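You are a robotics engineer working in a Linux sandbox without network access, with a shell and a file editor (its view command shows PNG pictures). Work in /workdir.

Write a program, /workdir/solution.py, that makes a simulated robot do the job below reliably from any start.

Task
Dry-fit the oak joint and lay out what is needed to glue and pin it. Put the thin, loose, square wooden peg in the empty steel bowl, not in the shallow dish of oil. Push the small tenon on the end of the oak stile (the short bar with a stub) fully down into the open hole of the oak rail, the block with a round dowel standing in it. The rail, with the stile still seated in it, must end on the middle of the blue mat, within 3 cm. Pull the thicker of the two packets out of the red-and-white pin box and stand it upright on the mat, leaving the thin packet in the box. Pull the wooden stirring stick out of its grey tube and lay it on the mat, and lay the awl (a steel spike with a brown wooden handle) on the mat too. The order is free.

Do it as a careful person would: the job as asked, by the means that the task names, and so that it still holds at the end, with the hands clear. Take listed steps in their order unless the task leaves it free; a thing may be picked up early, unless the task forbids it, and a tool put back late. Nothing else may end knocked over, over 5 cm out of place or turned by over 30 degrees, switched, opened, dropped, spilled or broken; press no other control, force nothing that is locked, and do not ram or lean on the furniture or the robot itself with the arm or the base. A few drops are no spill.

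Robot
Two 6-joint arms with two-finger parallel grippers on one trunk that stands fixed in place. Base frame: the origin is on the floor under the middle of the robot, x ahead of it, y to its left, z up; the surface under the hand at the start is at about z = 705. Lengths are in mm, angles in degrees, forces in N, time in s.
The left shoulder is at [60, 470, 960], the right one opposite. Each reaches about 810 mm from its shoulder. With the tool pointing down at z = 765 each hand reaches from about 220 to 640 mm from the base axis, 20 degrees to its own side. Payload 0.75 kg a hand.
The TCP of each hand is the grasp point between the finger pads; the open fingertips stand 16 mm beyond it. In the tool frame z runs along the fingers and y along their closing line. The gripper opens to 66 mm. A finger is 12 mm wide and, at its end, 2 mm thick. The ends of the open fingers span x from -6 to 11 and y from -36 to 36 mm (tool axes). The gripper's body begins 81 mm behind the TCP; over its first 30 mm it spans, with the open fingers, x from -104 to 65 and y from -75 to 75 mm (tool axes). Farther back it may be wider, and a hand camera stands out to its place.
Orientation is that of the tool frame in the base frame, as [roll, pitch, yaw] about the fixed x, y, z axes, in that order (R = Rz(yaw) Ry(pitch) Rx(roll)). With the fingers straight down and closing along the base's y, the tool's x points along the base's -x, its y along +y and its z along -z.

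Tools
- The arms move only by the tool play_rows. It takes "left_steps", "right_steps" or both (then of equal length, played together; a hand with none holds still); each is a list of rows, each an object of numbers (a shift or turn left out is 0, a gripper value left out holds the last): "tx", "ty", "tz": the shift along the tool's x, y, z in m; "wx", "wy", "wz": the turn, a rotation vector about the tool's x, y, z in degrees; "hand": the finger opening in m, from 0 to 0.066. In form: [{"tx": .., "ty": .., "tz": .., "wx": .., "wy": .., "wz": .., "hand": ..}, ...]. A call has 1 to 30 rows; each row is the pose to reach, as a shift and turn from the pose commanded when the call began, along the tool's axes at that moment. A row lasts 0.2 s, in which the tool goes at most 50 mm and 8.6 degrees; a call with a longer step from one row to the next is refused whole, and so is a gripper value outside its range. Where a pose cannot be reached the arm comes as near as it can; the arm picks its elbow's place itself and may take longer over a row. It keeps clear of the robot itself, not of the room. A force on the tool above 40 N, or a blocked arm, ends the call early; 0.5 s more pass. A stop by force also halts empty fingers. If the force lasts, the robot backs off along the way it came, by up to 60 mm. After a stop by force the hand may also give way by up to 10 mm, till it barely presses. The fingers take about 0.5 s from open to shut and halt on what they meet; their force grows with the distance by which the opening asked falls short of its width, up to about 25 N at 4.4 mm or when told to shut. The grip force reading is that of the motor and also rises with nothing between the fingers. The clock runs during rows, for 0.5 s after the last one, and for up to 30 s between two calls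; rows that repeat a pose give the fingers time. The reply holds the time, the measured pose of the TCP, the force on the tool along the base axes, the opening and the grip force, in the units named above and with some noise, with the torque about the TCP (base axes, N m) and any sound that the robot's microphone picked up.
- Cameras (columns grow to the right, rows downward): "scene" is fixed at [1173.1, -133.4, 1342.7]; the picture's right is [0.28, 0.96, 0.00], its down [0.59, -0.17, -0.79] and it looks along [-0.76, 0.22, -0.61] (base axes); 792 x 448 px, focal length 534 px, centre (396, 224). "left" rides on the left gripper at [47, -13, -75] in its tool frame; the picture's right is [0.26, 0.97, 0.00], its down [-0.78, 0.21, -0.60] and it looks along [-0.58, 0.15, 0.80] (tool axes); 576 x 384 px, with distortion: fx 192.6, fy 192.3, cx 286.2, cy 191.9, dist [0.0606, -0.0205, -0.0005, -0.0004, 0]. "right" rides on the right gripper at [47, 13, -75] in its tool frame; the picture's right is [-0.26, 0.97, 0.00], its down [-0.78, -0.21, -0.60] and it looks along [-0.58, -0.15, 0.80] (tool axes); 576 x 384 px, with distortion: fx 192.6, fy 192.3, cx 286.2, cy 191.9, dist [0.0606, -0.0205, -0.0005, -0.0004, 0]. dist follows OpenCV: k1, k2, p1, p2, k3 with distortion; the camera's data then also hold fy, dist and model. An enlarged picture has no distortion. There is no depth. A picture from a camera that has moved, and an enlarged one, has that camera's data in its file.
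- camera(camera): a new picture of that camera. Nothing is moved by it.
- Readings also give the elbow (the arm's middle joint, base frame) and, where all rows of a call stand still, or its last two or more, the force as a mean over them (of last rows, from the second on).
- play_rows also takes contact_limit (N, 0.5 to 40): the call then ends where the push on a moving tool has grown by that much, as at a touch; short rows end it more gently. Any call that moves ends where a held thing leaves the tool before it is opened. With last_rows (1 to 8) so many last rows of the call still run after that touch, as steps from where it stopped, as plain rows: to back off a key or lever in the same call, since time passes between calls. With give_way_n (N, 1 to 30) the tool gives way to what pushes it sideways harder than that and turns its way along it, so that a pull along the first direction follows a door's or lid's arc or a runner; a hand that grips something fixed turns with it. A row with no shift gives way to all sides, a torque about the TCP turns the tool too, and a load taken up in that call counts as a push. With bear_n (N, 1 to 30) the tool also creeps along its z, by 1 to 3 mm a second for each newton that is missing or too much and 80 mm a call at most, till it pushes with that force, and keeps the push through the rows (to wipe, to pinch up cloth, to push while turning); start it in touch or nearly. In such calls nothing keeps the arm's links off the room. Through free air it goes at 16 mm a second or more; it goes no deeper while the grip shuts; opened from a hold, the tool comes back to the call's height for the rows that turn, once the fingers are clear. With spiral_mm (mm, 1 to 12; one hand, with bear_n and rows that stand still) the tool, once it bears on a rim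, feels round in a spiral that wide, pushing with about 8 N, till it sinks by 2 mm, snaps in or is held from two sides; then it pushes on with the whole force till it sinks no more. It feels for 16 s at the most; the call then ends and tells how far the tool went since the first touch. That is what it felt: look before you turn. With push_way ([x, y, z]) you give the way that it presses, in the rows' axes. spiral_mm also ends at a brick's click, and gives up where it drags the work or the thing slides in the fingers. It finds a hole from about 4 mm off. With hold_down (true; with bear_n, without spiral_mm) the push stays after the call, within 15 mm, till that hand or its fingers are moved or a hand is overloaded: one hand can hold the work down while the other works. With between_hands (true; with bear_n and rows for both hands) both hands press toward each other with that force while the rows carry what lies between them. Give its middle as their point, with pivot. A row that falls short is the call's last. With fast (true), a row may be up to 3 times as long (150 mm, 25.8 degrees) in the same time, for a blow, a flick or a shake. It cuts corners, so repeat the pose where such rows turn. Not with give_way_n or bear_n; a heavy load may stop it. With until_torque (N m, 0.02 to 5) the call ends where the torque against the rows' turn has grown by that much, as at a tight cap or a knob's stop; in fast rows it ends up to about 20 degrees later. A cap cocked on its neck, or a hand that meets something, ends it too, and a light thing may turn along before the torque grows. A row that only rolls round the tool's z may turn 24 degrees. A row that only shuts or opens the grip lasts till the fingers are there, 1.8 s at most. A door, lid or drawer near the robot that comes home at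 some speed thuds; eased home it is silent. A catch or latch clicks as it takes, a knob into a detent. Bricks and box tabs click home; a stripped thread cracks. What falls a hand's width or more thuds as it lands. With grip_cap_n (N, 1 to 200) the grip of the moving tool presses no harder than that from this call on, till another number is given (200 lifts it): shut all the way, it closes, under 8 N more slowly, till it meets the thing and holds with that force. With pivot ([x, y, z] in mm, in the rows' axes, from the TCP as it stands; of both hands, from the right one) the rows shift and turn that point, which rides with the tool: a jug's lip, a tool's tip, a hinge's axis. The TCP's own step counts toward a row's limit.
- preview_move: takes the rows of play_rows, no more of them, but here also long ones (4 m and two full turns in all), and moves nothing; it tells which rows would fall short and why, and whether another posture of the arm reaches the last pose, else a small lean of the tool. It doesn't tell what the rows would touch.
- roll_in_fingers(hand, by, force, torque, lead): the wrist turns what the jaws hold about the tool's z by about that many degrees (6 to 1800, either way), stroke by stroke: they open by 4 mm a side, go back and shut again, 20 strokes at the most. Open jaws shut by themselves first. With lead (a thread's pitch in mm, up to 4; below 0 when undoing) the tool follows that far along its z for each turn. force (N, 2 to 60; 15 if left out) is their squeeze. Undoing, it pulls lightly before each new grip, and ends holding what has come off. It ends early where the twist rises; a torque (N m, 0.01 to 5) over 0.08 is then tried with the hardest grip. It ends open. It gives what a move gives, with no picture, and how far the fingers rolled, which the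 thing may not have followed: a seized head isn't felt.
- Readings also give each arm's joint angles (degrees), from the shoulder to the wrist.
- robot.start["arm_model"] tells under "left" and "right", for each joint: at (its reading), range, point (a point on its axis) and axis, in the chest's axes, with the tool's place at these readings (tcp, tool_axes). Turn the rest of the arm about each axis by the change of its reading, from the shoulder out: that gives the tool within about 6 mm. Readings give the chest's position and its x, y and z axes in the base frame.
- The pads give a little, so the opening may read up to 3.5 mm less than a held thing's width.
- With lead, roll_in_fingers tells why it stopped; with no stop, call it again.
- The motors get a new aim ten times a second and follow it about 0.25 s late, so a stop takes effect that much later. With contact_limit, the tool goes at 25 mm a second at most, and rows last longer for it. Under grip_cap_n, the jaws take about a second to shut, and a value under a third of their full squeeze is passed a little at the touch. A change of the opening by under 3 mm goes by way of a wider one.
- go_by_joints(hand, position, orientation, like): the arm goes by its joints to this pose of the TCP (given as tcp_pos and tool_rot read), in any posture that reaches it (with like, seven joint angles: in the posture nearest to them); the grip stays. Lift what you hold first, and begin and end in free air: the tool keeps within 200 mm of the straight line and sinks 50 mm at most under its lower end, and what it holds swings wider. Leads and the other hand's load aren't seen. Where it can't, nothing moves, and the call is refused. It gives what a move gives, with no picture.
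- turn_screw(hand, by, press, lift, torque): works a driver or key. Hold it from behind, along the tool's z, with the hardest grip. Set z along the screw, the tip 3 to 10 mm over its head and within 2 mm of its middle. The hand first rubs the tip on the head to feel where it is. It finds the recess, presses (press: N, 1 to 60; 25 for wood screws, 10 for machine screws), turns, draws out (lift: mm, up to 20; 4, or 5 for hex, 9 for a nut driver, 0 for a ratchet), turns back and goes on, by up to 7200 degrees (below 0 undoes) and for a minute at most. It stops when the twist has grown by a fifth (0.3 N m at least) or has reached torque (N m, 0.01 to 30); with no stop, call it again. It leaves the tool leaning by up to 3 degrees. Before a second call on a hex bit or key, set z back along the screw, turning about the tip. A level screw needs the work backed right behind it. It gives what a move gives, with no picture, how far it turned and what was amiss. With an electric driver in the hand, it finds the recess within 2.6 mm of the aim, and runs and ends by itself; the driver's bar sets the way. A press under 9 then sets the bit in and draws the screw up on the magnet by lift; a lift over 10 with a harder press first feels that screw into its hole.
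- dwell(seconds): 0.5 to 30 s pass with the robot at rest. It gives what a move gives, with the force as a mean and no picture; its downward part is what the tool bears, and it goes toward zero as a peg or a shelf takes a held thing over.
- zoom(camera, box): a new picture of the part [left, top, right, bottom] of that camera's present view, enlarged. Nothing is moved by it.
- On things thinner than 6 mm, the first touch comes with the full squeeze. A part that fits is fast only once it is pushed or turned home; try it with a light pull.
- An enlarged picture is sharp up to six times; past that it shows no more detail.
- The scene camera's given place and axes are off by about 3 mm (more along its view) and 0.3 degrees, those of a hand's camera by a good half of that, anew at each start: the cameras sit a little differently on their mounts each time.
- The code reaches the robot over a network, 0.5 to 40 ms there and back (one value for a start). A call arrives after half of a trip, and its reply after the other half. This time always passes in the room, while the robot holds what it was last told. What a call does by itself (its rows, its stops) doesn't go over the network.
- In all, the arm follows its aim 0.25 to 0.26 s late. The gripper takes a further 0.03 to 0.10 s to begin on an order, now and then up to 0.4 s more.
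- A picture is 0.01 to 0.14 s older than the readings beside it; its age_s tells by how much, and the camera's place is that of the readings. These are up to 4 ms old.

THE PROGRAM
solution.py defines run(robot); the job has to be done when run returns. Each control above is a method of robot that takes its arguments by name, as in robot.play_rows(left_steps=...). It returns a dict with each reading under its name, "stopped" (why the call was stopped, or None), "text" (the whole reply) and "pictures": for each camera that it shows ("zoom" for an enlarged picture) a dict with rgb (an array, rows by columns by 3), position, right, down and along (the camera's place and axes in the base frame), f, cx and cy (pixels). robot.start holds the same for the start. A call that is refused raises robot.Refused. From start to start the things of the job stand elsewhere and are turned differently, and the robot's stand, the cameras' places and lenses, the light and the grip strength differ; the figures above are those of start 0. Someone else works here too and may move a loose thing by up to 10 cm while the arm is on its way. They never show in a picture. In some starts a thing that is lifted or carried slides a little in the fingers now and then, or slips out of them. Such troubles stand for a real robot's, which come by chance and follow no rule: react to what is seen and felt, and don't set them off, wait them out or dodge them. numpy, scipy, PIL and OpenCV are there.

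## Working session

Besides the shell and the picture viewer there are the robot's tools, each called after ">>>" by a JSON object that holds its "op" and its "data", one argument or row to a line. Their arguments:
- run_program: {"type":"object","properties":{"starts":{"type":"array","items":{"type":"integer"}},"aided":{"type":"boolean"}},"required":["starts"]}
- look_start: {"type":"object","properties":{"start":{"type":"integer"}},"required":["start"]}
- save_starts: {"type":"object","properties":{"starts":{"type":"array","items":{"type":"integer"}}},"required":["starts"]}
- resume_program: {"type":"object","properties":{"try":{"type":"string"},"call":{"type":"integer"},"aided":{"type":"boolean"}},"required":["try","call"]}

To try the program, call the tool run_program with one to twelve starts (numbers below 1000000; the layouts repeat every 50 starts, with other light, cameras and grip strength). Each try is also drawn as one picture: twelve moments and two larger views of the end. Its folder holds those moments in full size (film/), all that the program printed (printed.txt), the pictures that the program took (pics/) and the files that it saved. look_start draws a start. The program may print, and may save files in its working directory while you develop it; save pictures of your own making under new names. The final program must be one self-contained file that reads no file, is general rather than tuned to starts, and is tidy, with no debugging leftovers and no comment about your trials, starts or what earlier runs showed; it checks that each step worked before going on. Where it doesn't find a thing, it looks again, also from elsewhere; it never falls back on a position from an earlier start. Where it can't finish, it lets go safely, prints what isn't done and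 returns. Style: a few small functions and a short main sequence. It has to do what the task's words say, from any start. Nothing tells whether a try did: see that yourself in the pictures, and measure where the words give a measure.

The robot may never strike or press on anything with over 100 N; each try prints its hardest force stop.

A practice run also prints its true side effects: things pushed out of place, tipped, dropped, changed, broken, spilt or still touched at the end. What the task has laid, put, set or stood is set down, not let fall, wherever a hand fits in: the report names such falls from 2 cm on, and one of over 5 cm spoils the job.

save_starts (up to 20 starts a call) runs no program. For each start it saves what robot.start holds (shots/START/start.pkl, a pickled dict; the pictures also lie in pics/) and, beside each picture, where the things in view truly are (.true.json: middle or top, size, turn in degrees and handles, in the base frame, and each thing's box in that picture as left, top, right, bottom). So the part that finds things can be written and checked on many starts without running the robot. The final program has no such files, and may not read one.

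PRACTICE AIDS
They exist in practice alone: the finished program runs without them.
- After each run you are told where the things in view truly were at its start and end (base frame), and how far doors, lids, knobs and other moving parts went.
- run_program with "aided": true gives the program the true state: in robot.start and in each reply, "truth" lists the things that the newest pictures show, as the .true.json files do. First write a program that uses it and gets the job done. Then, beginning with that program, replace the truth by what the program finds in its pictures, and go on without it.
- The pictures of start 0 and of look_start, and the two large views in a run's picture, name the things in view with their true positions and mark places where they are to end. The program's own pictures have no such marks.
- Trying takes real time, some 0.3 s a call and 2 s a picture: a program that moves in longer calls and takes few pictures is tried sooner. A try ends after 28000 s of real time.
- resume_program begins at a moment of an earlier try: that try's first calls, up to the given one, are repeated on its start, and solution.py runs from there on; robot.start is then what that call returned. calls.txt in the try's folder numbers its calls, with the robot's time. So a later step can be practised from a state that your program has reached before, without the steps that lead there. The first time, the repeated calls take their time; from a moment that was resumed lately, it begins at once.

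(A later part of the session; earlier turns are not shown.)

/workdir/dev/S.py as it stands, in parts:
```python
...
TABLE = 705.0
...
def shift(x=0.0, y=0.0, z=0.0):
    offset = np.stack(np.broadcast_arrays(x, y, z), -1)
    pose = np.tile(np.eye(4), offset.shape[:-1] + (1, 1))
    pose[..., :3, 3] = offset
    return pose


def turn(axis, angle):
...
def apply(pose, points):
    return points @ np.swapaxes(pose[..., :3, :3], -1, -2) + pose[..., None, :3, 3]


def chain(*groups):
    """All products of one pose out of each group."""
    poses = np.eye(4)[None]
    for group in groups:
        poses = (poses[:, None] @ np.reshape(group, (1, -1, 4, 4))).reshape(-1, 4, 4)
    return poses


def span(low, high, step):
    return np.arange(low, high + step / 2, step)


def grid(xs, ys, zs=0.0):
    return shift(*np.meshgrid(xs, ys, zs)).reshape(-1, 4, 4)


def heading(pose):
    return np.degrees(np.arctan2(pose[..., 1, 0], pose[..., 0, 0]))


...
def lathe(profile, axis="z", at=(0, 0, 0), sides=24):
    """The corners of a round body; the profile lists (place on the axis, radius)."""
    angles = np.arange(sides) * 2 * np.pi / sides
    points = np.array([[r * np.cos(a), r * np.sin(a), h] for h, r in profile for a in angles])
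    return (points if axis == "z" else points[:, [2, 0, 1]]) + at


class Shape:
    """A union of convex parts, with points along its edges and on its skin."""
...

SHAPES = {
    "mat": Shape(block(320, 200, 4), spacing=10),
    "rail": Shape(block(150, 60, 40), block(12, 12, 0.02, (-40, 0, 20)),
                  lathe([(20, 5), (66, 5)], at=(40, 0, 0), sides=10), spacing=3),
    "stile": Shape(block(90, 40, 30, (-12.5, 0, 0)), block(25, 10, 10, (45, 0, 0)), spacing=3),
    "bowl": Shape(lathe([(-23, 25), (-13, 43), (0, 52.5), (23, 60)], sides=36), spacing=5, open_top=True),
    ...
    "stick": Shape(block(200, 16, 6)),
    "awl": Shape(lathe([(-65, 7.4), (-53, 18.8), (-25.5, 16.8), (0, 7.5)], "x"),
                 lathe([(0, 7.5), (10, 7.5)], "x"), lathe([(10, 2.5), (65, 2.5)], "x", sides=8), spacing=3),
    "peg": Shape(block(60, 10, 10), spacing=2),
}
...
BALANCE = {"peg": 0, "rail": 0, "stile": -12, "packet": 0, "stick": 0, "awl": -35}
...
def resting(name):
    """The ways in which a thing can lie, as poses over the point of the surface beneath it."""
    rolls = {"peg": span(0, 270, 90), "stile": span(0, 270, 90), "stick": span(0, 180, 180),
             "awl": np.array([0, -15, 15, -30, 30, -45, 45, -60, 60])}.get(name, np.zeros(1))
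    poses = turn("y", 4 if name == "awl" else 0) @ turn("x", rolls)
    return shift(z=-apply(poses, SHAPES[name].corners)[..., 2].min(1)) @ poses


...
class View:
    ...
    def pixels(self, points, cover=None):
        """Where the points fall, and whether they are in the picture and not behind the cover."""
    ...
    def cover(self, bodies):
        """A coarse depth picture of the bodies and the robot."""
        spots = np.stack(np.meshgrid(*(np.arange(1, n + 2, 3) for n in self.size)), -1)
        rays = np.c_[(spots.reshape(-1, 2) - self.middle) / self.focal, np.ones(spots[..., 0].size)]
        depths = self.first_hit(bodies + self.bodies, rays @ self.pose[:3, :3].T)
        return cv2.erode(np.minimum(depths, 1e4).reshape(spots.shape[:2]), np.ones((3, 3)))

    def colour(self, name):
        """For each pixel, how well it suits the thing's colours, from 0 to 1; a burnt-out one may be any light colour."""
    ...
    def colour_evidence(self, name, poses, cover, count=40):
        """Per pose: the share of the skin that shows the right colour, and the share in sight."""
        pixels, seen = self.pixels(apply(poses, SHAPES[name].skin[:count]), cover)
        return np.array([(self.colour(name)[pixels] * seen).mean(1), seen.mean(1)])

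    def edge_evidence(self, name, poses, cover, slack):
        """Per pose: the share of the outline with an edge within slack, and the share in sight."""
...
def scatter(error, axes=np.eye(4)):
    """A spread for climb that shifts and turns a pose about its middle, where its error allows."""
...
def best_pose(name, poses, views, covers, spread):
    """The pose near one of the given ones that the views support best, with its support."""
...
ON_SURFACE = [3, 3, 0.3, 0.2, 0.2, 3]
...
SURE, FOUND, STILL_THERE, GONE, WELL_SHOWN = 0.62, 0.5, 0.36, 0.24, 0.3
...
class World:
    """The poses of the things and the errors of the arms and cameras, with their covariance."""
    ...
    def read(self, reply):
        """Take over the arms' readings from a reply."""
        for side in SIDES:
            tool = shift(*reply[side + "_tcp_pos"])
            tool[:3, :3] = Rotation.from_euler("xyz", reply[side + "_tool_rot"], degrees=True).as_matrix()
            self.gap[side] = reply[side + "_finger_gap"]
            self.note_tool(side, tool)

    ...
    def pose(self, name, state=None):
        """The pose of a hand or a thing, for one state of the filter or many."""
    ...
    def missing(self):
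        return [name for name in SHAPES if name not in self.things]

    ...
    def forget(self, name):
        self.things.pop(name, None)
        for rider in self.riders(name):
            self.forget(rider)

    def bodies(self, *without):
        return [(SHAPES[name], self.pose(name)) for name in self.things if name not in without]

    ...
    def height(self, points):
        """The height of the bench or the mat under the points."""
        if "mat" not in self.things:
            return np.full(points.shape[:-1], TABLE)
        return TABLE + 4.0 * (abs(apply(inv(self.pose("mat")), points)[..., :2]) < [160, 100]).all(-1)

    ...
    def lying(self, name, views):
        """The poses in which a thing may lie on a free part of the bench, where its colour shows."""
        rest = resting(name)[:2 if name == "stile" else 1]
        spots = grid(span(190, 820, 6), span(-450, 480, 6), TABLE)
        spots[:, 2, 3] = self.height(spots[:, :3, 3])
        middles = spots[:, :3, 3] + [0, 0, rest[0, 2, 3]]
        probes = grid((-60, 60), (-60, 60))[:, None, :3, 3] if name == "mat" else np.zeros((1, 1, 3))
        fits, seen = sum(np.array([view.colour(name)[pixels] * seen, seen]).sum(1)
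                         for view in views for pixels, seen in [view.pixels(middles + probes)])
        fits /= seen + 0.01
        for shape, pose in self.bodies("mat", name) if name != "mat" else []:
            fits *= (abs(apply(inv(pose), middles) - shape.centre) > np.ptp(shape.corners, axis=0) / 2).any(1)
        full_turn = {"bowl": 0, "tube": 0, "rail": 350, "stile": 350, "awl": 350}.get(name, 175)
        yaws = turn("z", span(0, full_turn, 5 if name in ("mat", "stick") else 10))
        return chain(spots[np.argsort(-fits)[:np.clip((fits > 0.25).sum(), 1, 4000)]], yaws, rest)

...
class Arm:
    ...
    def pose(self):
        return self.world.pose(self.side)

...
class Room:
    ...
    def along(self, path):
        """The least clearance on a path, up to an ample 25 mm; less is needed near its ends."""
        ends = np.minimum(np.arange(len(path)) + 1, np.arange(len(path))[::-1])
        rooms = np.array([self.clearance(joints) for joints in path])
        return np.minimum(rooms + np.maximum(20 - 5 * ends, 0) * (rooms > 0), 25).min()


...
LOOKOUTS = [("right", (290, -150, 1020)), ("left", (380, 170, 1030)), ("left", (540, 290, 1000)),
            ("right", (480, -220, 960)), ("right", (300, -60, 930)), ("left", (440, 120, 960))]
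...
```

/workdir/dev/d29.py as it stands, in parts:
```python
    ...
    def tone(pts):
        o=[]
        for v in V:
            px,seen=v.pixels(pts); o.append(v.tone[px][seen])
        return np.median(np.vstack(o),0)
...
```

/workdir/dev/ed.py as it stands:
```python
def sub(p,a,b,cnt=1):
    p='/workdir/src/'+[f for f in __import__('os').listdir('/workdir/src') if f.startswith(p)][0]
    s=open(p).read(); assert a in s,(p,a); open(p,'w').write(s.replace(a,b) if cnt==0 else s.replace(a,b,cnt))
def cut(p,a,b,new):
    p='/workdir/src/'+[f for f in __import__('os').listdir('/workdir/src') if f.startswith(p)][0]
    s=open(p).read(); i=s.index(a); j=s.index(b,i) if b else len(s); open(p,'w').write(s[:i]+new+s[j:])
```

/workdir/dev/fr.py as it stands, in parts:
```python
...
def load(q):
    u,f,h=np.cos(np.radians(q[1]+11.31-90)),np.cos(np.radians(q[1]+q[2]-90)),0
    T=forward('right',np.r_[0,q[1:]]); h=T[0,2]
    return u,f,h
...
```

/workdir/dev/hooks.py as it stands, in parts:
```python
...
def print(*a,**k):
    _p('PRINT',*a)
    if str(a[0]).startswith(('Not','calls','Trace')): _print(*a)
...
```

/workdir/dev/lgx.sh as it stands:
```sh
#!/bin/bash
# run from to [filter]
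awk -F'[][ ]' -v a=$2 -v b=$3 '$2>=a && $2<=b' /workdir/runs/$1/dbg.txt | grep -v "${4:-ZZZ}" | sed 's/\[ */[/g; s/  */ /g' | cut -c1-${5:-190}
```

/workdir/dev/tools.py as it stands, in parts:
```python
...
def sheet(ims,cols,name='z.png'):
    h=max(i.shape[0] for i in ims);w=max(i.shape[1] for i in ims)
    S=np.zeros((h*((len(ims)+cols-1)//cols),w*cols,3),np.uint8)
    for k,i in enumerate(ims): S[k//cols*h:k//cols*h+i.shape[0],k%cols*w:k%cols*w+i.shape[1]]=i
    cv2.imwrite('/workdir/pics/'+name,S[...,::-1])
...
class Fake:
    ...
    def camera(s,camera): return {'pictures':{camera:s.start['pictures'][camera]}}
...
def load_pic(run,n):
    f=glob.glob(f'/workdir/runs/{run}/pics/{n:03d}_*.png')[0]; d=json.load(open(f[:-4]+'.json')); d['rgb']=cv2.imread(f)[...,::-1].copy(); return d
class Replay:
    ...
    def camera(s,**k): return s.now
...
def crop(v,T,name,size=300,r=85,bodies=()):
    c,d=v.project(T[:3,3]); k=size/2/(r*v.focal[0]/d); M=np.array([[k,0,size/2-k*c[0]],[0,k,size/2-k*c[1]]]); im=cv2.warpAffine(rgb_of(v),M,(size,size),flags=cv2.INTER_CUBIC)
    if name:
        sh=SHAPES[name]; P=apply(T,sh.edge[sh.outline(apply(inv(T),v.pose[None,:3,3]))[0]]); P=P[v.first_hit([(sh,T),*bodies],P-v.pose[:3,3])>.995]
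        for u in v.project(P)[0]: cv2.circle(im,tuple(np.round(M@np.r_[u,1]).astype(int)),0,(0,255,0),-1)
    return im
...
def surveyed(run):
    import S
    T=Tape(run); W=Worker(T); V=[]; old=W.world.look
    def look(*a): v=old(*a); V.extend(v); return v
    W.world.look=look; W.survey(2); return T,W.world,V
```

View /workdir/runs/025_start117/film.png

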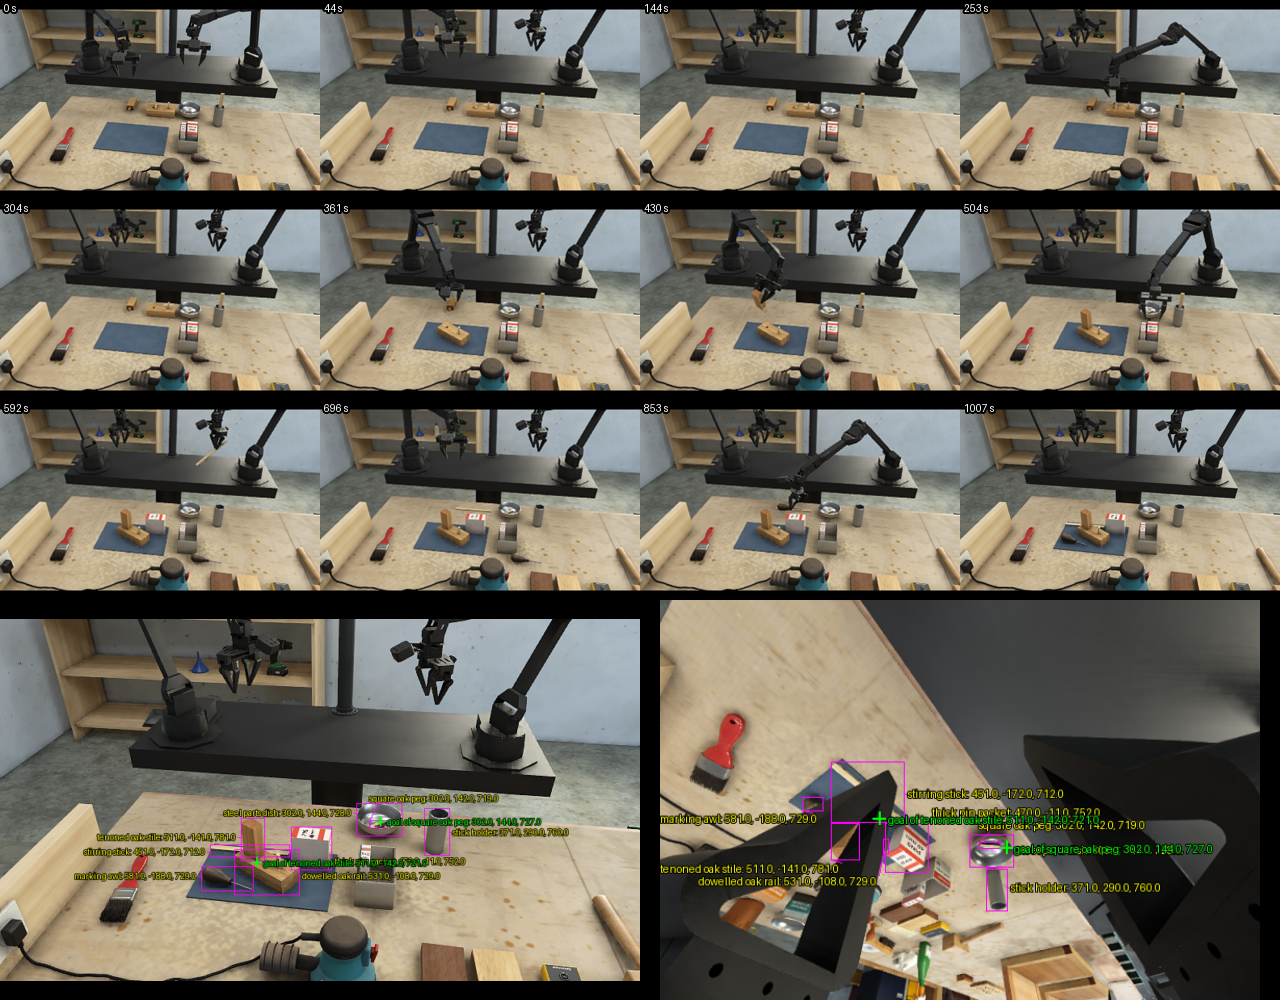

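```bash
cd /workdir/dev; grep -E "best awl|track awl|GRIP awl|PRINT" ../runs/025_start117/dbg.txt | cut -c1-150 | head -50; ./lgx.sh 025_start117 236 268 'best\|ALIGN' 210 | head -30
```

```text
[10 10s]   best awl 0.46 [644.3 227.2 720.1] 87 2.7s [ 2.3 -3.8 -0.9]
[13 44s]   best awl 0.34 [ 688.7 -427.1  720.1] -109 3.7s [  46.7 -658.1   -0.9]
[18 78s]   best awl 0.43 [644.  227.6 720.1] 86 5.6s [ 2.  -3.4 -0.9]
[21 110s]   best awl 0.35 [628.8 173.7 720.1] -97 6.3s [-13.2 -57.3  -0.9]
[26 149s]   best awl 0.39 [ 720.1 -429.1  720.1] -64 6.8s [  78.1 -660.1   -0.9]
[29 182s]   best awl 0.46 [609.5 170.5 720.1] 74 8.2s [-32.5 -60.5  -0.9]
[34 220s]   best awl 0.44 [612.2 176.9 720.1] 74 10.1s [-29.8 -54.1  -0.9]
[34 220s]   best awl 0.29 [254.1  90.1 715.4] 143 9.0s [-387.9 -140.9   -5.6]
[247 575s] PRINT the hand no longer fits at the stick 
[248 583s] PRINT there is no place to set down the stick 
[255 592s]   best awl 0.29 [394.6 143.2 720.1] 145 2.2s [-247.4  -87.8   -0.9]
[258 606s]   best awl 0.34 [ 687.5 -428.5  720.1] -108 3.6s [  45.5 -659.5   -0.9]
[258 606s]   best awl 0.34 [ 687.5 -428.5  720.1] -108 3.5s [  45.5 -659.5   -0.9]
[260 624s] PRINT there is no place to set down the stick 
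[260 624s] PRINT there is no place to set down the stick 
[264 624s]   best awl 0.41 [646.9 228.  720.1] 88 2.3s [ 4.9 -3.  -0.9]
[267 641s]   best awl 0.41 [646.9 228.  720.1] 88 3.6s [ 4.9 -3.  -0.9]
[267 641s]   best awl 0.41 [646.9 228.  720.1] 88 3.4s [ 4.9 -3.  -0.9]
[281 681s]   best awl 0.29 [393.5 144.7 720.1] 143 2.5s [-248.5  -86.3   -0.9]
[284 696s]   best awl 0.36 [ 689.2 -428.   720.1] -106 3.8s [  47.2 -659.    -0.9]
[289 711s]   best awl 0.41 [616.8 170.9 720.1] 74 4.8s [-25.2 -60.1  -0.9]
[292 722s]   best awl 0.48 [615.8 171.3 720.1] 73 5.9s [-26.2 -59.7  -0.9]
[297 742s]   best awl 0.48 [615.8 171.3 720.1] 73 7.1s [-26.2 -59.7  -0.9]
[300 756s]   best awl 0.48 [615.8 171.3 720.1] 73 8.6s [-26.2 -59.7  -0.9]
[305 776s]   best awl 0.53 [614.3 171.4 720.1] 72 9.4s [-27.7 -59.6  -0.9]
[305 776s]   best awl 0.28 [545.7 173.8 778.9] 13 8.4s [-96.3 -57.2  57.9]
[305 776s] GRIP awl left w 5 grace 0 [625.6 211.7 728. ] lean 19 toward -58 x 68 q [ 21.   64.4  49.2  12.8  54.1 -97.9] site [42.5  2.9 10.9] 6.6s
[310 811s]   best awl 0.24 [633.8 166.3 720.1] -112 1.3s [ -8.2 -64.7  -0.9]
[310 811s]   track awl 0.26/2.01 [613.6 170.1 720.1] [-28.4 -60.9  -0.9]  1.9s
[310 811s]   best awl 0.52 [646.  227.9 720.1] 88 1.8s [ 4.  -3.1 -0.9]
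[310 811s] PRINT the awl has moved 
[311 821s] GRIP awl left w 15 grace 0 [643.4 234.3 729.5] lean 25 toward -53 x 83 q [ 17.6  62.6  54.2  19.   46.7 -89.8] site [5.6 2.8 9.9] 2.9s
[315 825s]   best awl 0.56 [645.9 227.9 720.1] 88 1.4s [ 3.9 -3.1 -0.9]
[315 825s]   track awl 0.60/3.00 [645.9 227.8 720.1] [ 3.9 -3.2 -0.9]  1.9s
[318 832s]   best awl 0.54 [646.1 228.1 720. ] 87 0.9s [ 4.1 -2.9 -1. ]
[318 832s]   track awl 0.55/1.91 [645.8 227.8 720. ] [ 3.8 -3.2 -1. ]  1.3s
[333 862s]   track awl 0.62/0.73 [377.4 -57.3 730.5] [ 3.4 -3.3 -0.5] inhand [  6.4   2.7   9.7 162.6  -3.1 -20.8] 0.4s
[339 872s] GRIP awl right w 37 grace 0 [378.3 -92.2 727.5] lean 8 toward 25 x -89 q [ 52.2  44.7  89.3  -7.4  39.2 -29.9] site [-31.7   0.7   5.2] 1.6
[355 902s]   track awl 0.52/1.77 [380.2 -62.1 770.2] [ 5.2 -3.1 -0.8] inhand [-31.2   1.    4.9  -0.7 171.3 -11.1] 0.5s
[358 911s]   track awl 0.55/1.72 [ 586.1 -197.1  780. ] [ 5.1 -4.1  2. ] inhand [-31.1   0.8   4.2  -0.8 171.3 -11.1] 0.4s
[364 921s]   track awl 0.51/1.71 [ 582.9 -196.4  735.5] [ 5.9 -3.4  0.5] inhand [-30.9   0.8   3.9  -0.7 170.8 -11.1] 0.5s
[370 932s]   best awl 0.49 [ 587.1 -191.7  724.4] 76 1.1s [ 6.1 -3.7 -0.6]
[370 932s]   track awl 0.51/2.00 [ 587.1 -192.   724.4] [ 6.1 -4.  -0.6]  1.6s
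[377 944s]   best awl 0.47 [ 587.2 -191.6  724.4] 76 1.8s [ 6.2 -3.6 -0.6]
[377 944s]   track awl 0.49/1.52 [ 587.1 -191.9  724.4] [ 6.1 -3.9 -0.6]  2.6s
[410 1006s]   best awl 0.48 [ 587.3 -191.7  724.6] 76 1.6s [ 6.3 -3.7 -0.4]
[410 1006s]   track awl 0.49/1.52 [ 587.2 -191.9  724.6] [ 6.2 -3.9 -0.4]  2.4s
[410 1006s] PRINT calls 410 sim 1006.4 cpu 662
[236 561s] slide left miss [-0.3 -0.9 -1.2] [-0.2 0.5 0.1] at [376.6 286.2 848. ] lead [-0.3 0. -0.5 -1.7 -0.2 1.4] F [-9.9, 5.4, 4.1] 
[236 561s] settle left miss [-0.3 -0.9 -1.2] [-0.2 0.5 0.1] at [376.6 286.2 848. ] lead [-0.3 0. -0.5 -1.7 -0.2 1.4] F [-9.9, 5.4, 4.1] 
[237 562s] fingers 0 -> 14.7
[238 566s] slide left miss [-0.3 -0.1 -0. ] [0.2 -0.2 0.2] at [398.5 286.3 982.5] lead [-0.2 -1.4 -1.1 0.3 0.5 -0.5] F [0.1, -0.8, -10.2] 
[240 566s] look 239 scene f2119 1.7s bowl:0.85/0.57[4. -3.9 -0.7] tube:0.75/0.55[2.9 -3.7 -0.1] stick:0.81/0.98[4.3 -4.1 -0.7] peg:0.62/0.36[4.8 -3.9 -0.3]
[240 566s] look 240 left f195 1.7s mat:0.89/0.30[5. -3.7 0.1] rail:0.62/0.60[4.4 -3.8 0.4] stick:0.74/0.30[4.3 -4.1 -0.7] stile:0.70/0.78[4.3 -4.6 0.6] thin :0.39/0.98[-0.6 -0.8 -3.7] packe:0.88/0.41[4.5 -3.6 -
[240 566s] PLACE stick False 1 [290. -150. 708.] -90 hand [289.6 -112.3 726.5] lean 38 toward -90 x 91 1.0s
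[242 575s] travel left miss [-0.9 1.4 -1.2] [-0. -0.2 -0.2] at [288.7 -110.9 780.3] lead [0.1 -0.2 -0.2 0.2 -0.2 0. ] F [3.3, -4.7, 4.3] 
[244 575s] look 243 scene f3676 1.7s stick:0.53/0.88[5.6 -4.7 -2.5] stile:0.52/0.27[4.3 -4.4 0.6]
[244 575s] look 244 left f262 1.7s mat:0.84/0.21[5. -3.6 0.1] rail:0.76/0.21[4.3 -3.6 0.4] stick:0.69/0.30[4.6 -4.7 -2.5]
[244 575s] track stick 0.77/1.11 [288.2 -147. 765.4] [4.2 -4. 2.4] inhand [-36.2 1.2 -14.1 -56.7 8.7 -168. ] 0.4s
[247 575s] look 245 left f193 2.4s mat:0.84/0.19[5.1 -3.6 0.1] stick:0.66/0.26[4.6 -4.3 1.3]
[247 575s] look 246 scene f3693 2.4s stick:0.76/0.81[4.6 -4.3 1.3] stile:0.42/0.24[4.3 -4.5 0.6]
[247 575s] look 247 left f214 2.4s mat:0.84/0.21[5.1 -3.6 0.1] rail:0.78/0.15[4.3 -3.7 0.4] stick:0.63/0.29[4.6 -4.3 1.3]
[247 575s] PRINT the hand no longer fits at the stick 
[248 583s] slide left miss [-0.9 0.6 1.4] [0. -0.3 -0.1] at [286.9 -109.4 818.4] lead [0. -2.9 -0.2 0.6 -0.1 -0.5] F [3.6, -7.1, -9.0] 
[248 583s] PRINT there is no place to set down the stick 
[249 587s] slide left miss [-1.3 -0.3 2.3] [-0.1 0.4 -0.4] at [285.6 -109.7 860.6] lead [-0. -2.7 -1.3 -0.8 0.5 1.1] F [-1.5, 1.3, -8.4] 
[250 592s] travel left miss [-0.2 0.9 0.1] [-0. 0. -0.] at [149.8 250.9 1040.1] lead [0.2 -1.1 0. -0.2 0.2 0.2] F [5.5, -9.8, 2.6] 
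[255 592s] look 252 scene f1802 3.6s mat:0.95/0.33[5. -3.6 0.1] rail:0.82/0.68[4.1 -3.9 0.4] stile:0.75/0.77[4. -4.6 0.5] packe:0.73/0.92[4.2 -3.6 -0.1]
[255 592s] look 253 scene f1710 3.6s mat:0.91/0.22[5. -3.6 0.1] rail:0.88/0.17[4.1 -3.9 0.4] bowl:0.68/1.00[4. -3.9 -0.7] tube:0.86/1.00[3.1 -3.9 -0.1] peg:0.69/0.66[4.8 -3.9 -0.3] thin :0.28/0.63 packe:0.73/0.
[255 592s] look 254 scene f1332 3.6s mat:0.95/0.89[5. -3.6 0.1] rail:0.83/0.76[4.1 -3.9 0.4] stile:0.81/0.73[4. -4.6 0.5] packe:0.77/0.87[4.2 -3.6 -0.1] box:0.57/0.15
[255 592s] look 255 scene f1407 3.6s mat:0.92/0.51[5. -3.6 0.1] rail:0.75/0.54[4.1 -3.9 0.4] bowl:0.65/0.44[4. -3.9 -0.7] tube:0.91/0.39[3.1 -3.9 -0.1] peg:0.50/0.26[4.8 -3.9 -0.3] thin :0.32/0.62 packe:0.74/0.
[255 592s] track thin packet 0.79/1.29 [560.6 118.9 759.3] 1.8s
[256 606s] travel right miss [0.8 -0. -0.9] [0.1 0.1 0.2] at [290.8 -150. 1019.1] lead [-0.1 0. -1.1 -0.1 0. 0.4] F [-8.7, -10.9, -3.7] 
[258 606s] look 257 right f193 1.5s mat:0.91/0.55[5. -3.7 0.1] rail:0.61/0.58[4.3 -4. 0.4] bowl:0.87/0.69[4. -3.9 -0.7] tube:0.85/0.23[3.2 -3.9 -0.1] stile:0.64/0.67[4.1 -4.6 0.6] packe:0.70/0.25[4.2 -3.3 -0.1]
[258 606s] look 258 right f395 1.5s mat:0.93/0.38[5. -3.7 0.1] rail:0.80/0.42[4.3 -4. 0.4] packe:0.74/0.39[4.2 -3.3 -0.1]
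[259 623s] travel right miss [-0.4 -0.2 -0.7] [0. 0.4 -0.2] at [149.6 -250.2 1039.3] lead [0.2 -1.2 -0.1 -0. 0.5 -0.3] F [5.1, 11.5, 3.4] 
[260 624s] PRINT there is no place to set down the stick 
[260 624s] PRINT there is no place to set down the stick 
```

```bash
cd /workdir/dev; export OMP_NUM_THREADS=1 OPENBLAS_NUM_THREADS=1; cat > t2.py <<'E'
from tools import *
import sys
run=sys.argv[1]
T,w,V=surveyed(run)
print('missing',w.missing(),len(V))
Tr=T.truth['awl']; off=(w.pose('mat')-T.truth['mat'])[:3,3]
P=shift(*(Tr[:2,3]+off[:2]),TABLE)@turn('z',heading(Tr))@resting('awl')[0]
ims=[];ms=[]
for v in V:
    c=v.cover(w.bodies('mat','awl')); col=v.colour_evidence('awl',P[None],c)[:,0]; e=v.edge_evidence('awl',P[None],c,2.5)[:,0]
    if col[1]>.05:
        px,seen=v.pixels(apply(P,SHAPES['awl'].skin[:200]),c)
        print(v.camera,round(v.focal[0]),'col',col.round(2).tolist(),'edge',e.round(2).tolist(),'tone',np.percentile(v.tone[px][seen],[20,50,80],axis=0).T.round(2).tolist())
        ims.append(crop(v,P,'awl',260,110))
sheet(ims,6)
print(w.benches)
E
timeout 560 python3 t2.py 025_start117
```

```text
missing ['awl'] 16
scene 1400 col [0.74, 1.0] edge [0.64, 1.0] tone [[-1.49, -0.91, -0.44], [-0.04, 0.05, 0.11], [0.02, 0.04, 0.08]]
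left 193 col [0.29, 0.38] edge [0.3, 0.75] tone [[-0.78, -0.43, -0.12], [-0.09, 0.01, 0.04], [0.01, 0.03, 0.04]]
left 193 col [0.25, 0.35] edge [0.2, 0.73] tone [[-0.58, -0.31, -0.12], [-0.04, -0.0, 0.02], [0.01, 0.02, 0.04]]
left 395 col [0.21, 0.35] edge [0.25, 0.75] tone [[-0.58, -0.38, -0.1], [-0.02, 0.0, 0.04], [0.01, 0.02, 0.05]]
left 193 col [0.3, 0.38] edge [0.38, 0.77] tone [[-0.68, -0.36, -0.12], [-0.1, 0.01, 0.05], [0.02, 0.04, 0.04]]
{'scene': array([ 5.1,  0.3, -0.1], dtype=float32), 'right': array([ 5.2,  0.3, -0.1], dtype=float32), 'left': array([ 5.1,  0.3, -0.1], dtype=float32)}
```

View /workdir/pics/z.png

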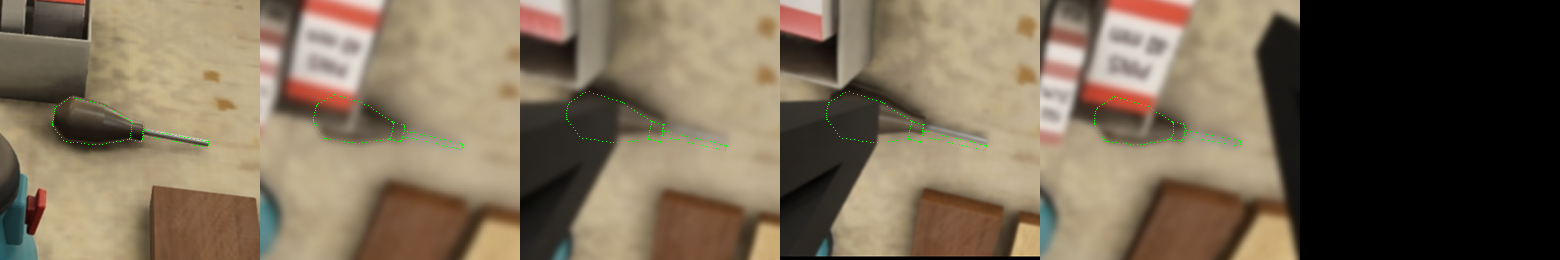

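```bash
cd /workdir/dev; python3 - <<'E'
import glob,re,numpy as np
for n in ('awl','peg','stick','stile','tube'):
  o=[]
  for d in sorted(glob.glob('/workdir/runs/02[1345]_*')+glob.glob('/workdir/runs/01[4-9]_*')):
    try: L=open(d+'/dbg.txt').read().split('GRIP')[0].splitlines()
    except: continue
    r={}
    for l in L:
        m=re.match(r'\[(\d+) \S+\s+best '+n+r' ([\d.]+) .*s \[([^\]]*)\]',l)
        if m:
            s=(float(m[2]),np.linalg.norm(np.array(m[3].split(),float))<13); r[int(m[1])]=max(r.get(int(m[1]),s),s)
    v=list(r.values())
    if v and (n=='awl' or len(v)>1 or not v[0][1]): o.append(d.split('start')[1]+':'+','.join(f'{int(round(s*100))}{"" if ok else "x"}' for s,ok in v))
  print(n,' '.join(o))
E
```

```text
awl 0:61,61,59 10:54,55,50,53 13:62 15:74 18:63 2:66 18:62 21:62,62,63 30:64 39:63 5:56,56,56 8:70 51:49,49,47,53 54:56,58,60 56:60,60,58 59:28x,59,60 66:59x,59x,52x 67:67 82:68 85:63 106:57,57,62 109:65 66:59x,59x,54x 67:68 53:71 57:65 61:61x,61x,72 62:59,44,79 64:57,57,63 69:42,42,63 70:55,55,55 72:60,60,61 73:60,60,59 74:61,61,58 75:39x,58x,58x 76:72 77:61,61,60 78:54,54,61 79:59,59,60 80:66 50:62,62,57 52:62,59 55:51,51,53 58:64,59 108:68 60:54,54,56 63:55x,55x,64 65:54,54,60 68:60,60,55 71:59,59,63 81:65 83:66 100:67 110:69 116:59,59,54 117:46,34x,43,35x,39x,46x,44x 121:67 128:59,58,62 132:47,66,61 135:58,58,53
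peg 61:65x 62:46x,44x,73x 72:64x
stick 13:49,50,49,47,51 15:58x,59x,55 18:70x,56x 5:55x 67:50x,50x,56 67:50x,50x,56 62:62,63,62 75:66x,55,58 76:54,52 80:54,51 58:58,55 108:51,48,40 63:56x,50x 65:73,60 81:65,45 121:51,46,55 128:75,61 132:50,50 135:61,47
stile 62:35x,81 78:73x 117:64,74
tube 
```

```bash
cd /workdir/dev; export OMP_NUM_THREADS=1 OPENBLAS_NUM_THREADS=1; mkdir -p /tmp/sv; cat > t_cache.py <<'E'
from tools import *
import sys,S
S.LOOKOUTS[2:]=[]
f0=World.find
World.find=lambda w,n,v,e=FOUND,any_slant=False: False if n=='awl' else f0(w,n,v,e)
for run in sys.argv[1:]:
    run=glob.glob(f'/workdir/runs/{run}')[0].split('/')[-1]
    try:
        T,w,V=surveyed(run); w.robot=None; w.first=None; del w.look
        for v in V: v.masks={}; v.tone=v.tone.astype(np.float16)
        pickle.dump((w,V,T.truth),open(f'/tmp/sv/{run}.pkl','wb')); print(run,w.missing(),len(V),flush=True)
    except Exception as e: print(run,repr(e))
E
df -h /tmp | tail -1; python3 -c "import tools"; timeout 570 python3 t_cache.py 025_start117 018_start66 019_start61 021_start75 024_start63 016_start59 019_start69 016_start51 025_start132 014_start10 023_start55 019_start62 > /tmp/b.txt 2>&1 & sleep 2; timeout 570 python3 t_cache.py 019_start70 024_start60 024_start65 021_start78 015_start5 016_start54 018_start106 025_start135 025_start116 024_start68 019_start64 025_start121 > /tmp/c.txt 2>&1; wait; cat /tmp/b.txt /tmp/c.txt
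```

```text
/dev/vda        252G   15G   67G  19% /
025_start117 ['box', 'awl'] 8
018_start66 ['awl'] 8
019_start61 ['awl'] 8
021_start75 ['awl'] 8
024_start63 ['awl'] 8
016_start59 ['awl'] 8
019_start69 ['awl'] 8
016_start51 ['awl'] 8
025_start132 ['awl'] 8
014_start10 ['awl'] 8
023_start55 ['awl'] 8
019_start62 ['awl'] 8
019_start70 ['awl'] 8
024_start60 ['awl'] 8
024_start65 ['awl'] 8
021_start78 ['awl'] 8
015_start5 ['awl'] 8
016_start54 ['awl'] 8
018_start106 ['awl'] 8
025_start135 ['awl'] 8
025_start116 ['awl'] 8
024_start68 ['awl'] 8
019_start64 ['awl'] 8
025_start121 ['awl'] 8
```

```bash
cd /workdir/dev; export OMP_NUM_THREADS=1 OPENBLAS_NUM_THREADS=1; grep -E "best (box|packet|thin)" ../runs/025_start117/dbg.txt | head -16 | cut -c1-120; python3 - <<'E'
import glob,re,numpy as np
for n in ('box','packet','thin packet','bowl','rail','mat'):
  o=[]
  for d in sorted(glob.glob('/workdir/runs/02[1345]_*')+glob.glob('/workdir/runs/01[4-9]_*')):
    try: L=open(d+'/dbg.txt').read().split('GRIP')[0].splitlines()
    except: continue
    r={}
    for l in L:
        m=re.match(r'\[(\d+) \S+\s+best '+n+r' ([\d.]+) .*s \[([^\]]*)\]',l)
        if m:
            s=(float(m[2]),np.linalg.norm(np.array(m[3].split(),float))<13); r[int(m[1])]=max(r.get(int(m[1]),s),s)
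    v=list(r.values())
    if v and (len(v)>1 or not v[0][1] or v[0][0]<.64): o.append(d.split('start')[1]+':'+','.join(f'{int(round(s*100))}{"" if ok else "x"}' for s,ok in v))
  print(n,' '.join(o))
E
cat > t3.py <<'E'
from tools import *
import sys
ims=[]
for f in sys.argv[2:]:
    w,V,truth=pickle.load(open(glob.glob(f'/tmp/sv/*start{f}.pkl')[0],'rb')); n=sys.argv[1]
    for v in V: v.tone=v.tone.astype(np.float32)
    off=(w.pose('mat')-truth['mat'])[:3,3]; P=shift(*off[:2])@truth[n]
    for v in V:
        c=v.cover(w.bodies('mat',n)); col=v.colour_evidence(n,P[None],c)[:,0]; e=v.edge_evidence(n,P[None],c,2.5)[:,0]
        if col[1]>.15:
            px,seen=v.pixels(apply(P,SHAPES[n].skin[:300]),c)
            print(f,v.camera,round(v.focal[0]),'col',col.round(2).tolist(),'edge',e.round(2).tolist(),'tone',np.percentile(v.tone[px][seen],[20,50,80],axis=0).T.astype(float).round(2).tolist())
            ims.append(crop(v,P,n,260,110))
sheet(ims,6)
E
python3 t3.py box 117
```

```text
[10 10s]   best box 0.52 [528.4 144.  742.5] 1 4.2s [-11.6  -6.    0.5]
[10 10s]   best thin packet 0.52 [477.  115.3 759. ] 4 2.0s [-83.   -9.7  -4. ]
[10 10s]   best packet 0.52 [352.7 287.8 748. ] 170 2.4s [-175.3  123.8   -4. ]
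[13 44s]   best box 0.53 [551.2 144.9 742.5] 0 5.9s [11.2 -5.1  0.5]
[13 44s]   best thin packet 0.64 [558.6 120.3 759. ] 1 2.9s [-1.4 -4.7 -4. ]
[13 44s]   best packet 0.62 [526.9 159.4 748. ] 0 3.2s [-1.1 -4.6 -4. ]
[18 78s]   best thin packet 0.59 [557.7 120.3 759. ] -179 2.7s [-2.3 -4.7 -4. ]
[18 78s]   best packet 0.50 [544.1 159.5 748.1] -0 2.9s [16.1 -4.5 -3.9]
[18 78s]   best box 0.46 [572.8 145.4 742.5] 1 9.3s [32.8 -4.6  0.5]
[21 110s]   best thin packet 0.62 [558.7 120.3 759.1] -180 3.4s [-1.3 -4.7 -3.9]
[21 110s]   best packet 0.55 [527.1 159.5 748.1] 0 3.3s [-0.9 -4.5 -3.9]
[21 110s]   best box 0.45 [571.3 145.4 742.5] 1 9.6s [31.3 -4.6  0.5]
[26 149s]   best thin packet 0.59 [559.2 120.  759.1] -179 3.9s [-0.8 -5.  -3.9]
[26 149s]   best packet 0.54 [527.3 159.5 748.1] 0 3.9s [-0.7 -4.5 -3.9]
[26 149s]   best box 0.49 [561.3 145.1 742.5] -180 11.3s [21.3 -4.9  0.5]
[29 182s]   best thin packet 0.59 [558.8 120.3 759.1] -180 4.4s [-1.2 -4.7 -3.9]
box 51:62,62,62 59:59,59,62 79:55,55,57 117:52x,53,46x,45x,49x,62
packet 0:60,75 13:61,79 15:59x,76 18:61,74 2:55,77 18:61 30:56 39:57 5:63 51:51,44x,80 56:58x 59:59,57,76 66:59 67:51x,82 82:58 85:63 106:62 66:59 67:51x 79:56x,57,79 117:52x,62,50x,55,54,54
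thin packet 51:49x,49x,75 59:57x,57x,66 74:79,71 79:52x,51x,54 117:52x,64,59,62,59,59
bowl 66:78x 109:59,65 78:87x 135:63
rail 62:27x,56x,31x,53x 78:79x
mat 78:90x
117 scene 1692 col [0.42, 0.45] edge [0.66, 0.72] tone [[-0.74, -0.43, -0.18], [-0.11, -0.08, -0.01], [0.02, 0.04, 0.05]]
117 scene 1324 col [0.17, 0.2] edge [0.13, 0.18] tone [[-0.83, -0.53, -0.41], [-0.08, -0.03, 0.03], [-0.0, 0.02, 0.03]]
117 scene 1400 col [0.57, 0.65] edge [0.71, 0.82] tone [[-0.91, -0.49, -0.27], [-0.09, -0.06, 0.01], [0.01, 0.03, 0.05]]
117 left 395 col [0.25, 0.28] edge [0.42, 0.49] tone [[-0.65, -0.27, -0.11], [-0.09, -0.04, 0.12], [0.01, 0.04, 0.17]]
```

View /workdir/pics/z.png

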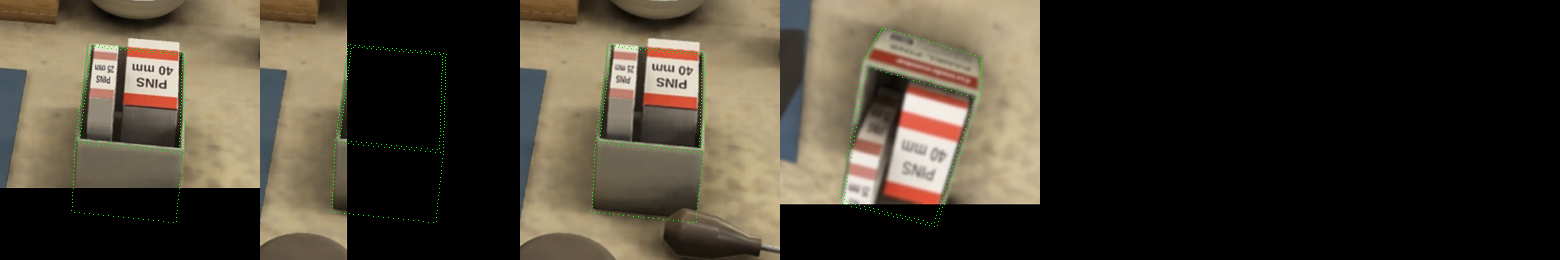

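```bash
cd /workdir/dev; export OMP_NUM_THREADS=1 OPENBLAS_NUM_THREADS=1; cp -r ../src src_bak6; cat > t4.py <<'E'
from tools import *
import sys,S
n,var=sys.argv[1:3]
if 'H' in var:
    sh=SHAPES['awl']; sh.skin=sh.skin[sh.skin[:,0]<0]
if 'R' in var:
    sh=SHAPES['awl']; k=~((abs(sh.along[:,0])<.1)&(sh.edge[:,0]>-1)); sh.edge,sh.along,sh.normals=sh.edge[k],sh.along[k],[a[k] for a in sh.normals]
def lying(self, name, views):
        rest = resting(name)[:2 if name == "stile" else 1]
        spots = grid(span(190, 820, 6), span(-450, 480, 6), TABLE)
        spots[:, 2, 3] = self.height(spots[:, :3, 3])
        middles = spots[:, :3, 3] + [0, 0, rest[0, 2, 3]]
        reach={"mat":60,"box":30}.get(name,0)
        probes = grid((-reach, reach), (-reach, reach))[:, None, :3, 3]
        fits, seen = sum(np.array([view.colour(name)[pixels] * seen, seen]).sum(1)
                         for view in views for pixels, seen in [view.pixels(middles + probes)])
        fits /= seen + 0.01
        for shape, pose in self.bodies("mat", name) if not reach else []:
            fits *= (abs(apply(inv(pose), middles) - shape.centre) > np.ptp(shape.corners, axis=0) / 2).any(1)
        full_turn = {"bowl": 0, "tube": 0, "rail": 350, "stile": 350, "awl": 350}.get(name, 175)
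        yaws = turn("z", span(0, full_turn, 5 if name in ("mat", "stick") else 10))
        return chain(spots[np.argsort(-fits)[:np.clip((fits > 0.25).sum(), 1, 4000)]], yaws, shift(-BALANCE.get(name,0)), rest)
if 'L' in var: World.lying=lying
o=[]; A=[]
for f in sorted(glob.glob('/tmp/sv/*.pkl'))[::int(sys.argv[3]) if sys.argv[3:] else 1]:
    w,V,truth=pickle.load(open(f,'rb'))
    for v in V: v.tone=v.tone.astype(np.float32)
    off=(w.pose('mat')-truth['mat'])[:3,3]; P=truth[n][:2,3]+off[:2]
    if n=='box':
        for m in('box','packet','thin packet','tube','stick','peg'): w.forget(m)
    r=[]
    for k in ((4,8) if n=='awl' else (4,)):
        views=V[:k]; taken=[np.where(c<1e4,0,c) for c in (v.cover(w.bodies('mat',n)) for v in views)]
        C=w.lying(n,views); near=norm(C[:,:2,3]-P,axis=1)<(70 if n=='awl' else 1e4)
        s,p=best_pose(n,C[near],views,taken,scatter(ON_SURFACE)) if near.any() else (0,np.eye(4)); ok=norm(p[:2,3]-P)<7
        s2=best_pose(n,C[~near],views,taken,scatter(ON_SURFACE))[0] if n=='awl' else 0
        r.append(f'{s*100:.0f}{"" if ok else "x"}/{s2*100:.0f}'); A.append((s*ok,s2))
    o.append(f.split('start')[1][:-4]+':'+','.join(r))
A=np.array(A); print(n,var,' '.join(o),'| mean',A.mean(0).round(3).tolist(),flush=True)
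E
python3 -c "import tools"; (timeout 570 python3 t4.py awl 0 > /tmp/b.txt 2>&1; timeout 200 python3 t4.py box L >> /tmp/b.txt 2>&1) & sleep 2; timeout 570 python3 t4.py awl LHR > /tmp/c.txt 2>&1;  timeout 200 python3 t4.py box 0 >> /tmp/c.txt 2>&1; wait; cat /tmp/b.txt /tmp/c.txt
```

```text
awl 0 10:55/18,55/28 5:55/30,57/27 51:50/30,53/32 54:55/33,60/36 59:59/29,62/34 106:56/39,61/41 66:59/31,58/30 61:60x/61,72/44 62:60/39,64/47 64:57/35,63/51 69:63/39,64/34 70:55/38,55/39 75:59/39,58/58 78:54/37,61/35 55:51/30,53/31 60:54/20,57/36 63:44x/55,64/37 65:54/35,60/34 68:60/28,56/50 116:59/32,54/46 117:45/32,43/34 121:66/31,67/44 132:47x/31,46x/44 135:58/32,54/26 | mean [0.528, 0.363]
box L 10:71/0 5:71/0 51:62/0 54:70/0 59:60/0 106:67/0 66:71/0 61:75/0 62:71/0 64:69/0 69:72/0 70:69/0 75:70/0 78:70/0 55:69/0 60:70/0 63:71/0 65:67/0 68:72/0 116:69/0 117:72/0 121:73/0 132:69/0 135:69/0 | mean [0.695, 0.0]
awl LHR 10:77/35,72/36 5:79/32,79/36 51:69/41,70/40 54:78/51,81/50 59:82/41,80/37 106:80/51,83/44 66:75/32,76/52 61:63x/44,85/30 62:76/51,80/47 64:87/31,87/63 69:77/50,82/35 70:75/41,76/70 75:74/32,75/70 78:75/55,80/34 55:73/35,73/36 60:75/35,74/32 63:62/51,78/50 65:77/55,81/42 68:73/30,68/58 116:78/38,71/57 117:61/35,56/41 121:85/36,83/51 132:82/54,78/54 135:76/33,67/47 | mean [0.746, 0.438]
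box 0 10:70/0 5:71/0 51:62/0 54:70/0 59:59/0 106:67/0 66:71/0 61:75/0 62:71/0 64:69/0 69:73/0 70:69/0 75:70/0 78:69/0 55:69/0 60:62/0 63:71/0 65:67/0 68:72/0 116:68/0 117:45x/0 121:73/0 132:69/0 135:69/0 | mean [0.66, 0.0]
```

```bash
cd /workdir/dev; export OMP_NUM_THREADS=1 OPENBLAS_NUM_THREADS=1; timeout 570 python3 t4.py awl LH > /tmp/b.txt 2>&1 & sleep 2; timeout 570 python3 t4.py awl LR > /tmp/c.txt 2>&1; wait; cat /tmp/b.txt /tmp/c.txt
```

```text
awl LH 10:56/28,57/35 5:57/27,58/33 51:50/32,54/34 54:57/36,61/42 59:61/37,62/36 106:57/40,62/38 66:58/32,60/31 61:58x/41,72/30 62:62/42,65/35 64:63x/37,64/52 69:63/41,65/33 70:56/39,57/62 75:58/32,58/61 78:56/40,62/31 55:52/29,55/32 60:55/31,58/38 63:82/42,67/47 65:56/52,60/40 68:62/31,43x/48 116:61/32,55/47 117:47/33,44/35 121:68/32,68/46 132:69/36,63/46 135:59/30,55/41 | mean [0.559, 0.38]
awl LR 10:76/35,71/34 5:77/32,77/33 51:69/42,69/40 54:75/48,79/46 59:80/37,79/36 106:79/50,82/38 66:73/32,75/34 61:64x/43,85/30 62:73/51,78/45 64:86/31,86/60 69:76/49,80/29 70:74/40,74/70 75:74/52,75/71 78:73/53,78/32 55:72/33,71/33 60:73/33,73/32 63:24x/44,76/49 65:75/52,79/40 68:73/29,66/58 116:75/38,69/56 117:59/41,54/40 121:83/34,81/52 132:78/52,75/52 135:74/30,66/43 | mean [0.718, 0.424]
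```

```bash
cd /workdir/dev; export OMP_NUM_THREADS=1 OPENBLAS_NUM_THREADS=1; cat > e_tmp.py <<'E'
from ed import *
sub('s1','''SHAPES = {
''','''class Awl(Shape):
    """A brown handle, a ferrule and a spike; of the steel, only the lengthwise edges stand out in a picture."""

    def __init__(self):
        super().__init__(lathe([(-65, 7.4), (-53, 18.8), (-25.5, 16.8), (0, 7.5)], "x"),
                         lathe([(0, 7.5), (10, 7.5)], "x"), lathe([(10, 2.5), (65, 2.5)], "x", sides=8), spacing=3)
        clear = (self.edge[:, 0] < -1) | (abs(self.along[:, 0]) > 0.1)
        self.edge, self.along, *self.normals = (part[clear] for part in (self.edge, self.along, *self.normals))
        self.skin = self.skin[self.skin[:, 0] < 0]


SHAPES = {
''')
cut('s1','    "awl": Shape(lathe','    "peg": Shape','    "awl": Awl(),\n')
sub('s3','''        probes = grid((-60, 60), (-60, 60))[:, None, :3, 3] if name == "mat" else np.zeros((1, 1, 3))
''','''        reach = {"mat": 60, "box": 30}.get(name, 0)
        probes = grid((-reach, reach), (-reach, reach))[:, None, :3, 3]
''')
sub('s3','self.bodies("mat", name) if name != "mat" else []:','[] if reach else self.bodies("mat", name):')
sub('s3','1, 4000)]], yaws, rest)','1, 4000)]], yaws, shift(-BALANCE.get(name, 0)), rest)')
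E
python3 e_tmp.py; cat > t5.py <<'E'
from tools import *
ims=[]; n='awl'
for s,k in ((70,8),(75,8),(64,8),(68,8),(116,8),(78,4),(65,4),(132,4),(61,4)):
    w,V,truth=pickle.load(open(glob.glob(f'/tmp/sv/*start{s}.pkl')[0],'rb'))
    for v in V: v.tone=v.tone.astype(np.float32); v.bodies=v.bodies
    off=(w.pose('mat')-truth['mat'])[:3,3]; P=truth[n][:2,3]+off[:2]
    views=V[:k]; taken=[np.where(c<1e4,0,c) for c in (v.cover(w.bodies('mat',n)) for v in views)]
    C=w.lying(n,views); near=norm(C[:,:2,3]-P,axis=1)<70
    sc,p=best_pose(n,C[~near if s!=61 else near],views,taken,scatter(ON_SURFACE))
    E=[(v.colour_evidence(n,p[None],c)[:,0],v.edge_evidence(n,p[None],c,1)[:,0]) for v,c in zip(views,taken)]
    print(s,round(sc,2),p[:2,3],P,[(v.camera[0],round(v.focal[0]),a.round(2).tolist(),b.round(2).tolist()) for v,(a,b) in zip(views,E) if b[1]>.03])
    ims.append(crop(views[np.argmax([b[0] for a,b in E])],p,n,260,110))
sheet(ims,5)
E
python3 t5.py
```

```text
70 0.7 [ 754.9 -475. ] [632.1 304.7] [('r', 193, [0.75, 0.85], [0.48, 0.53])]
75 0.7 [ 758.9 -464.6] [607.9 314.3] [('r', 193, [0.65, 0.7], [0.37, 0.4])]
64 0.63 [ 741.7 -430.2] [576.3 246.6] [('r', 193, [0.8, 1.0], [0.55, 0.68])]
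68 0.58 [ 818.3 -429.6] [765.8 343.1] [('r', 193, [0.56, 0.6], [0.32, 0.43])]
116 0.57 [ 749.6 -418.2] [663.  345.7] [('r', 193, [0.78, 1.0], [0.73, 1.0])]
78 0.55 [ 489.8 -154.3] [623.1 291.5] [('s', 1619, [0.34, 0.35], [0.33, 0.6]), ('s', 1547, [0.28, 0.3], [0.13, 0.19]), ('s', 1326, [0.31, 0.35], [0.36, 0.6]), ('s', 1490, [0.34, 0.35], [0.24, 0.38])]
65 0.55 [830.2 -13.4] [654.6 226.5] [('s', 848, [0.75, 0.78], [0.28, 0.43]), ('s', 1020, [0.74, 0.8], [0.28, 0.44])]
132 0.54 [ 479.9 -121. ] [616.5 349.9] [('s', 883, [0.31, 0.38], [0.39, 0.62]), ('s', 1078, [0.16, 0.2], [0.05, 0.11]), ('s', 860, [0.31, 0.38], [0.41, 0.62]), ('s', 867, [0.31, 0.38], [0.38, 0.62])]
61 0.63 [552.5 170.9] [575.7 221.7] [('s', 917, [0.1, 0.1], [0.03, 0.05]), ('s', 1341, [0.44, 0.52], [0.29, 0.39]), ('s', 1283, [0.42, 0.48], [0.3, 0.37])]
```

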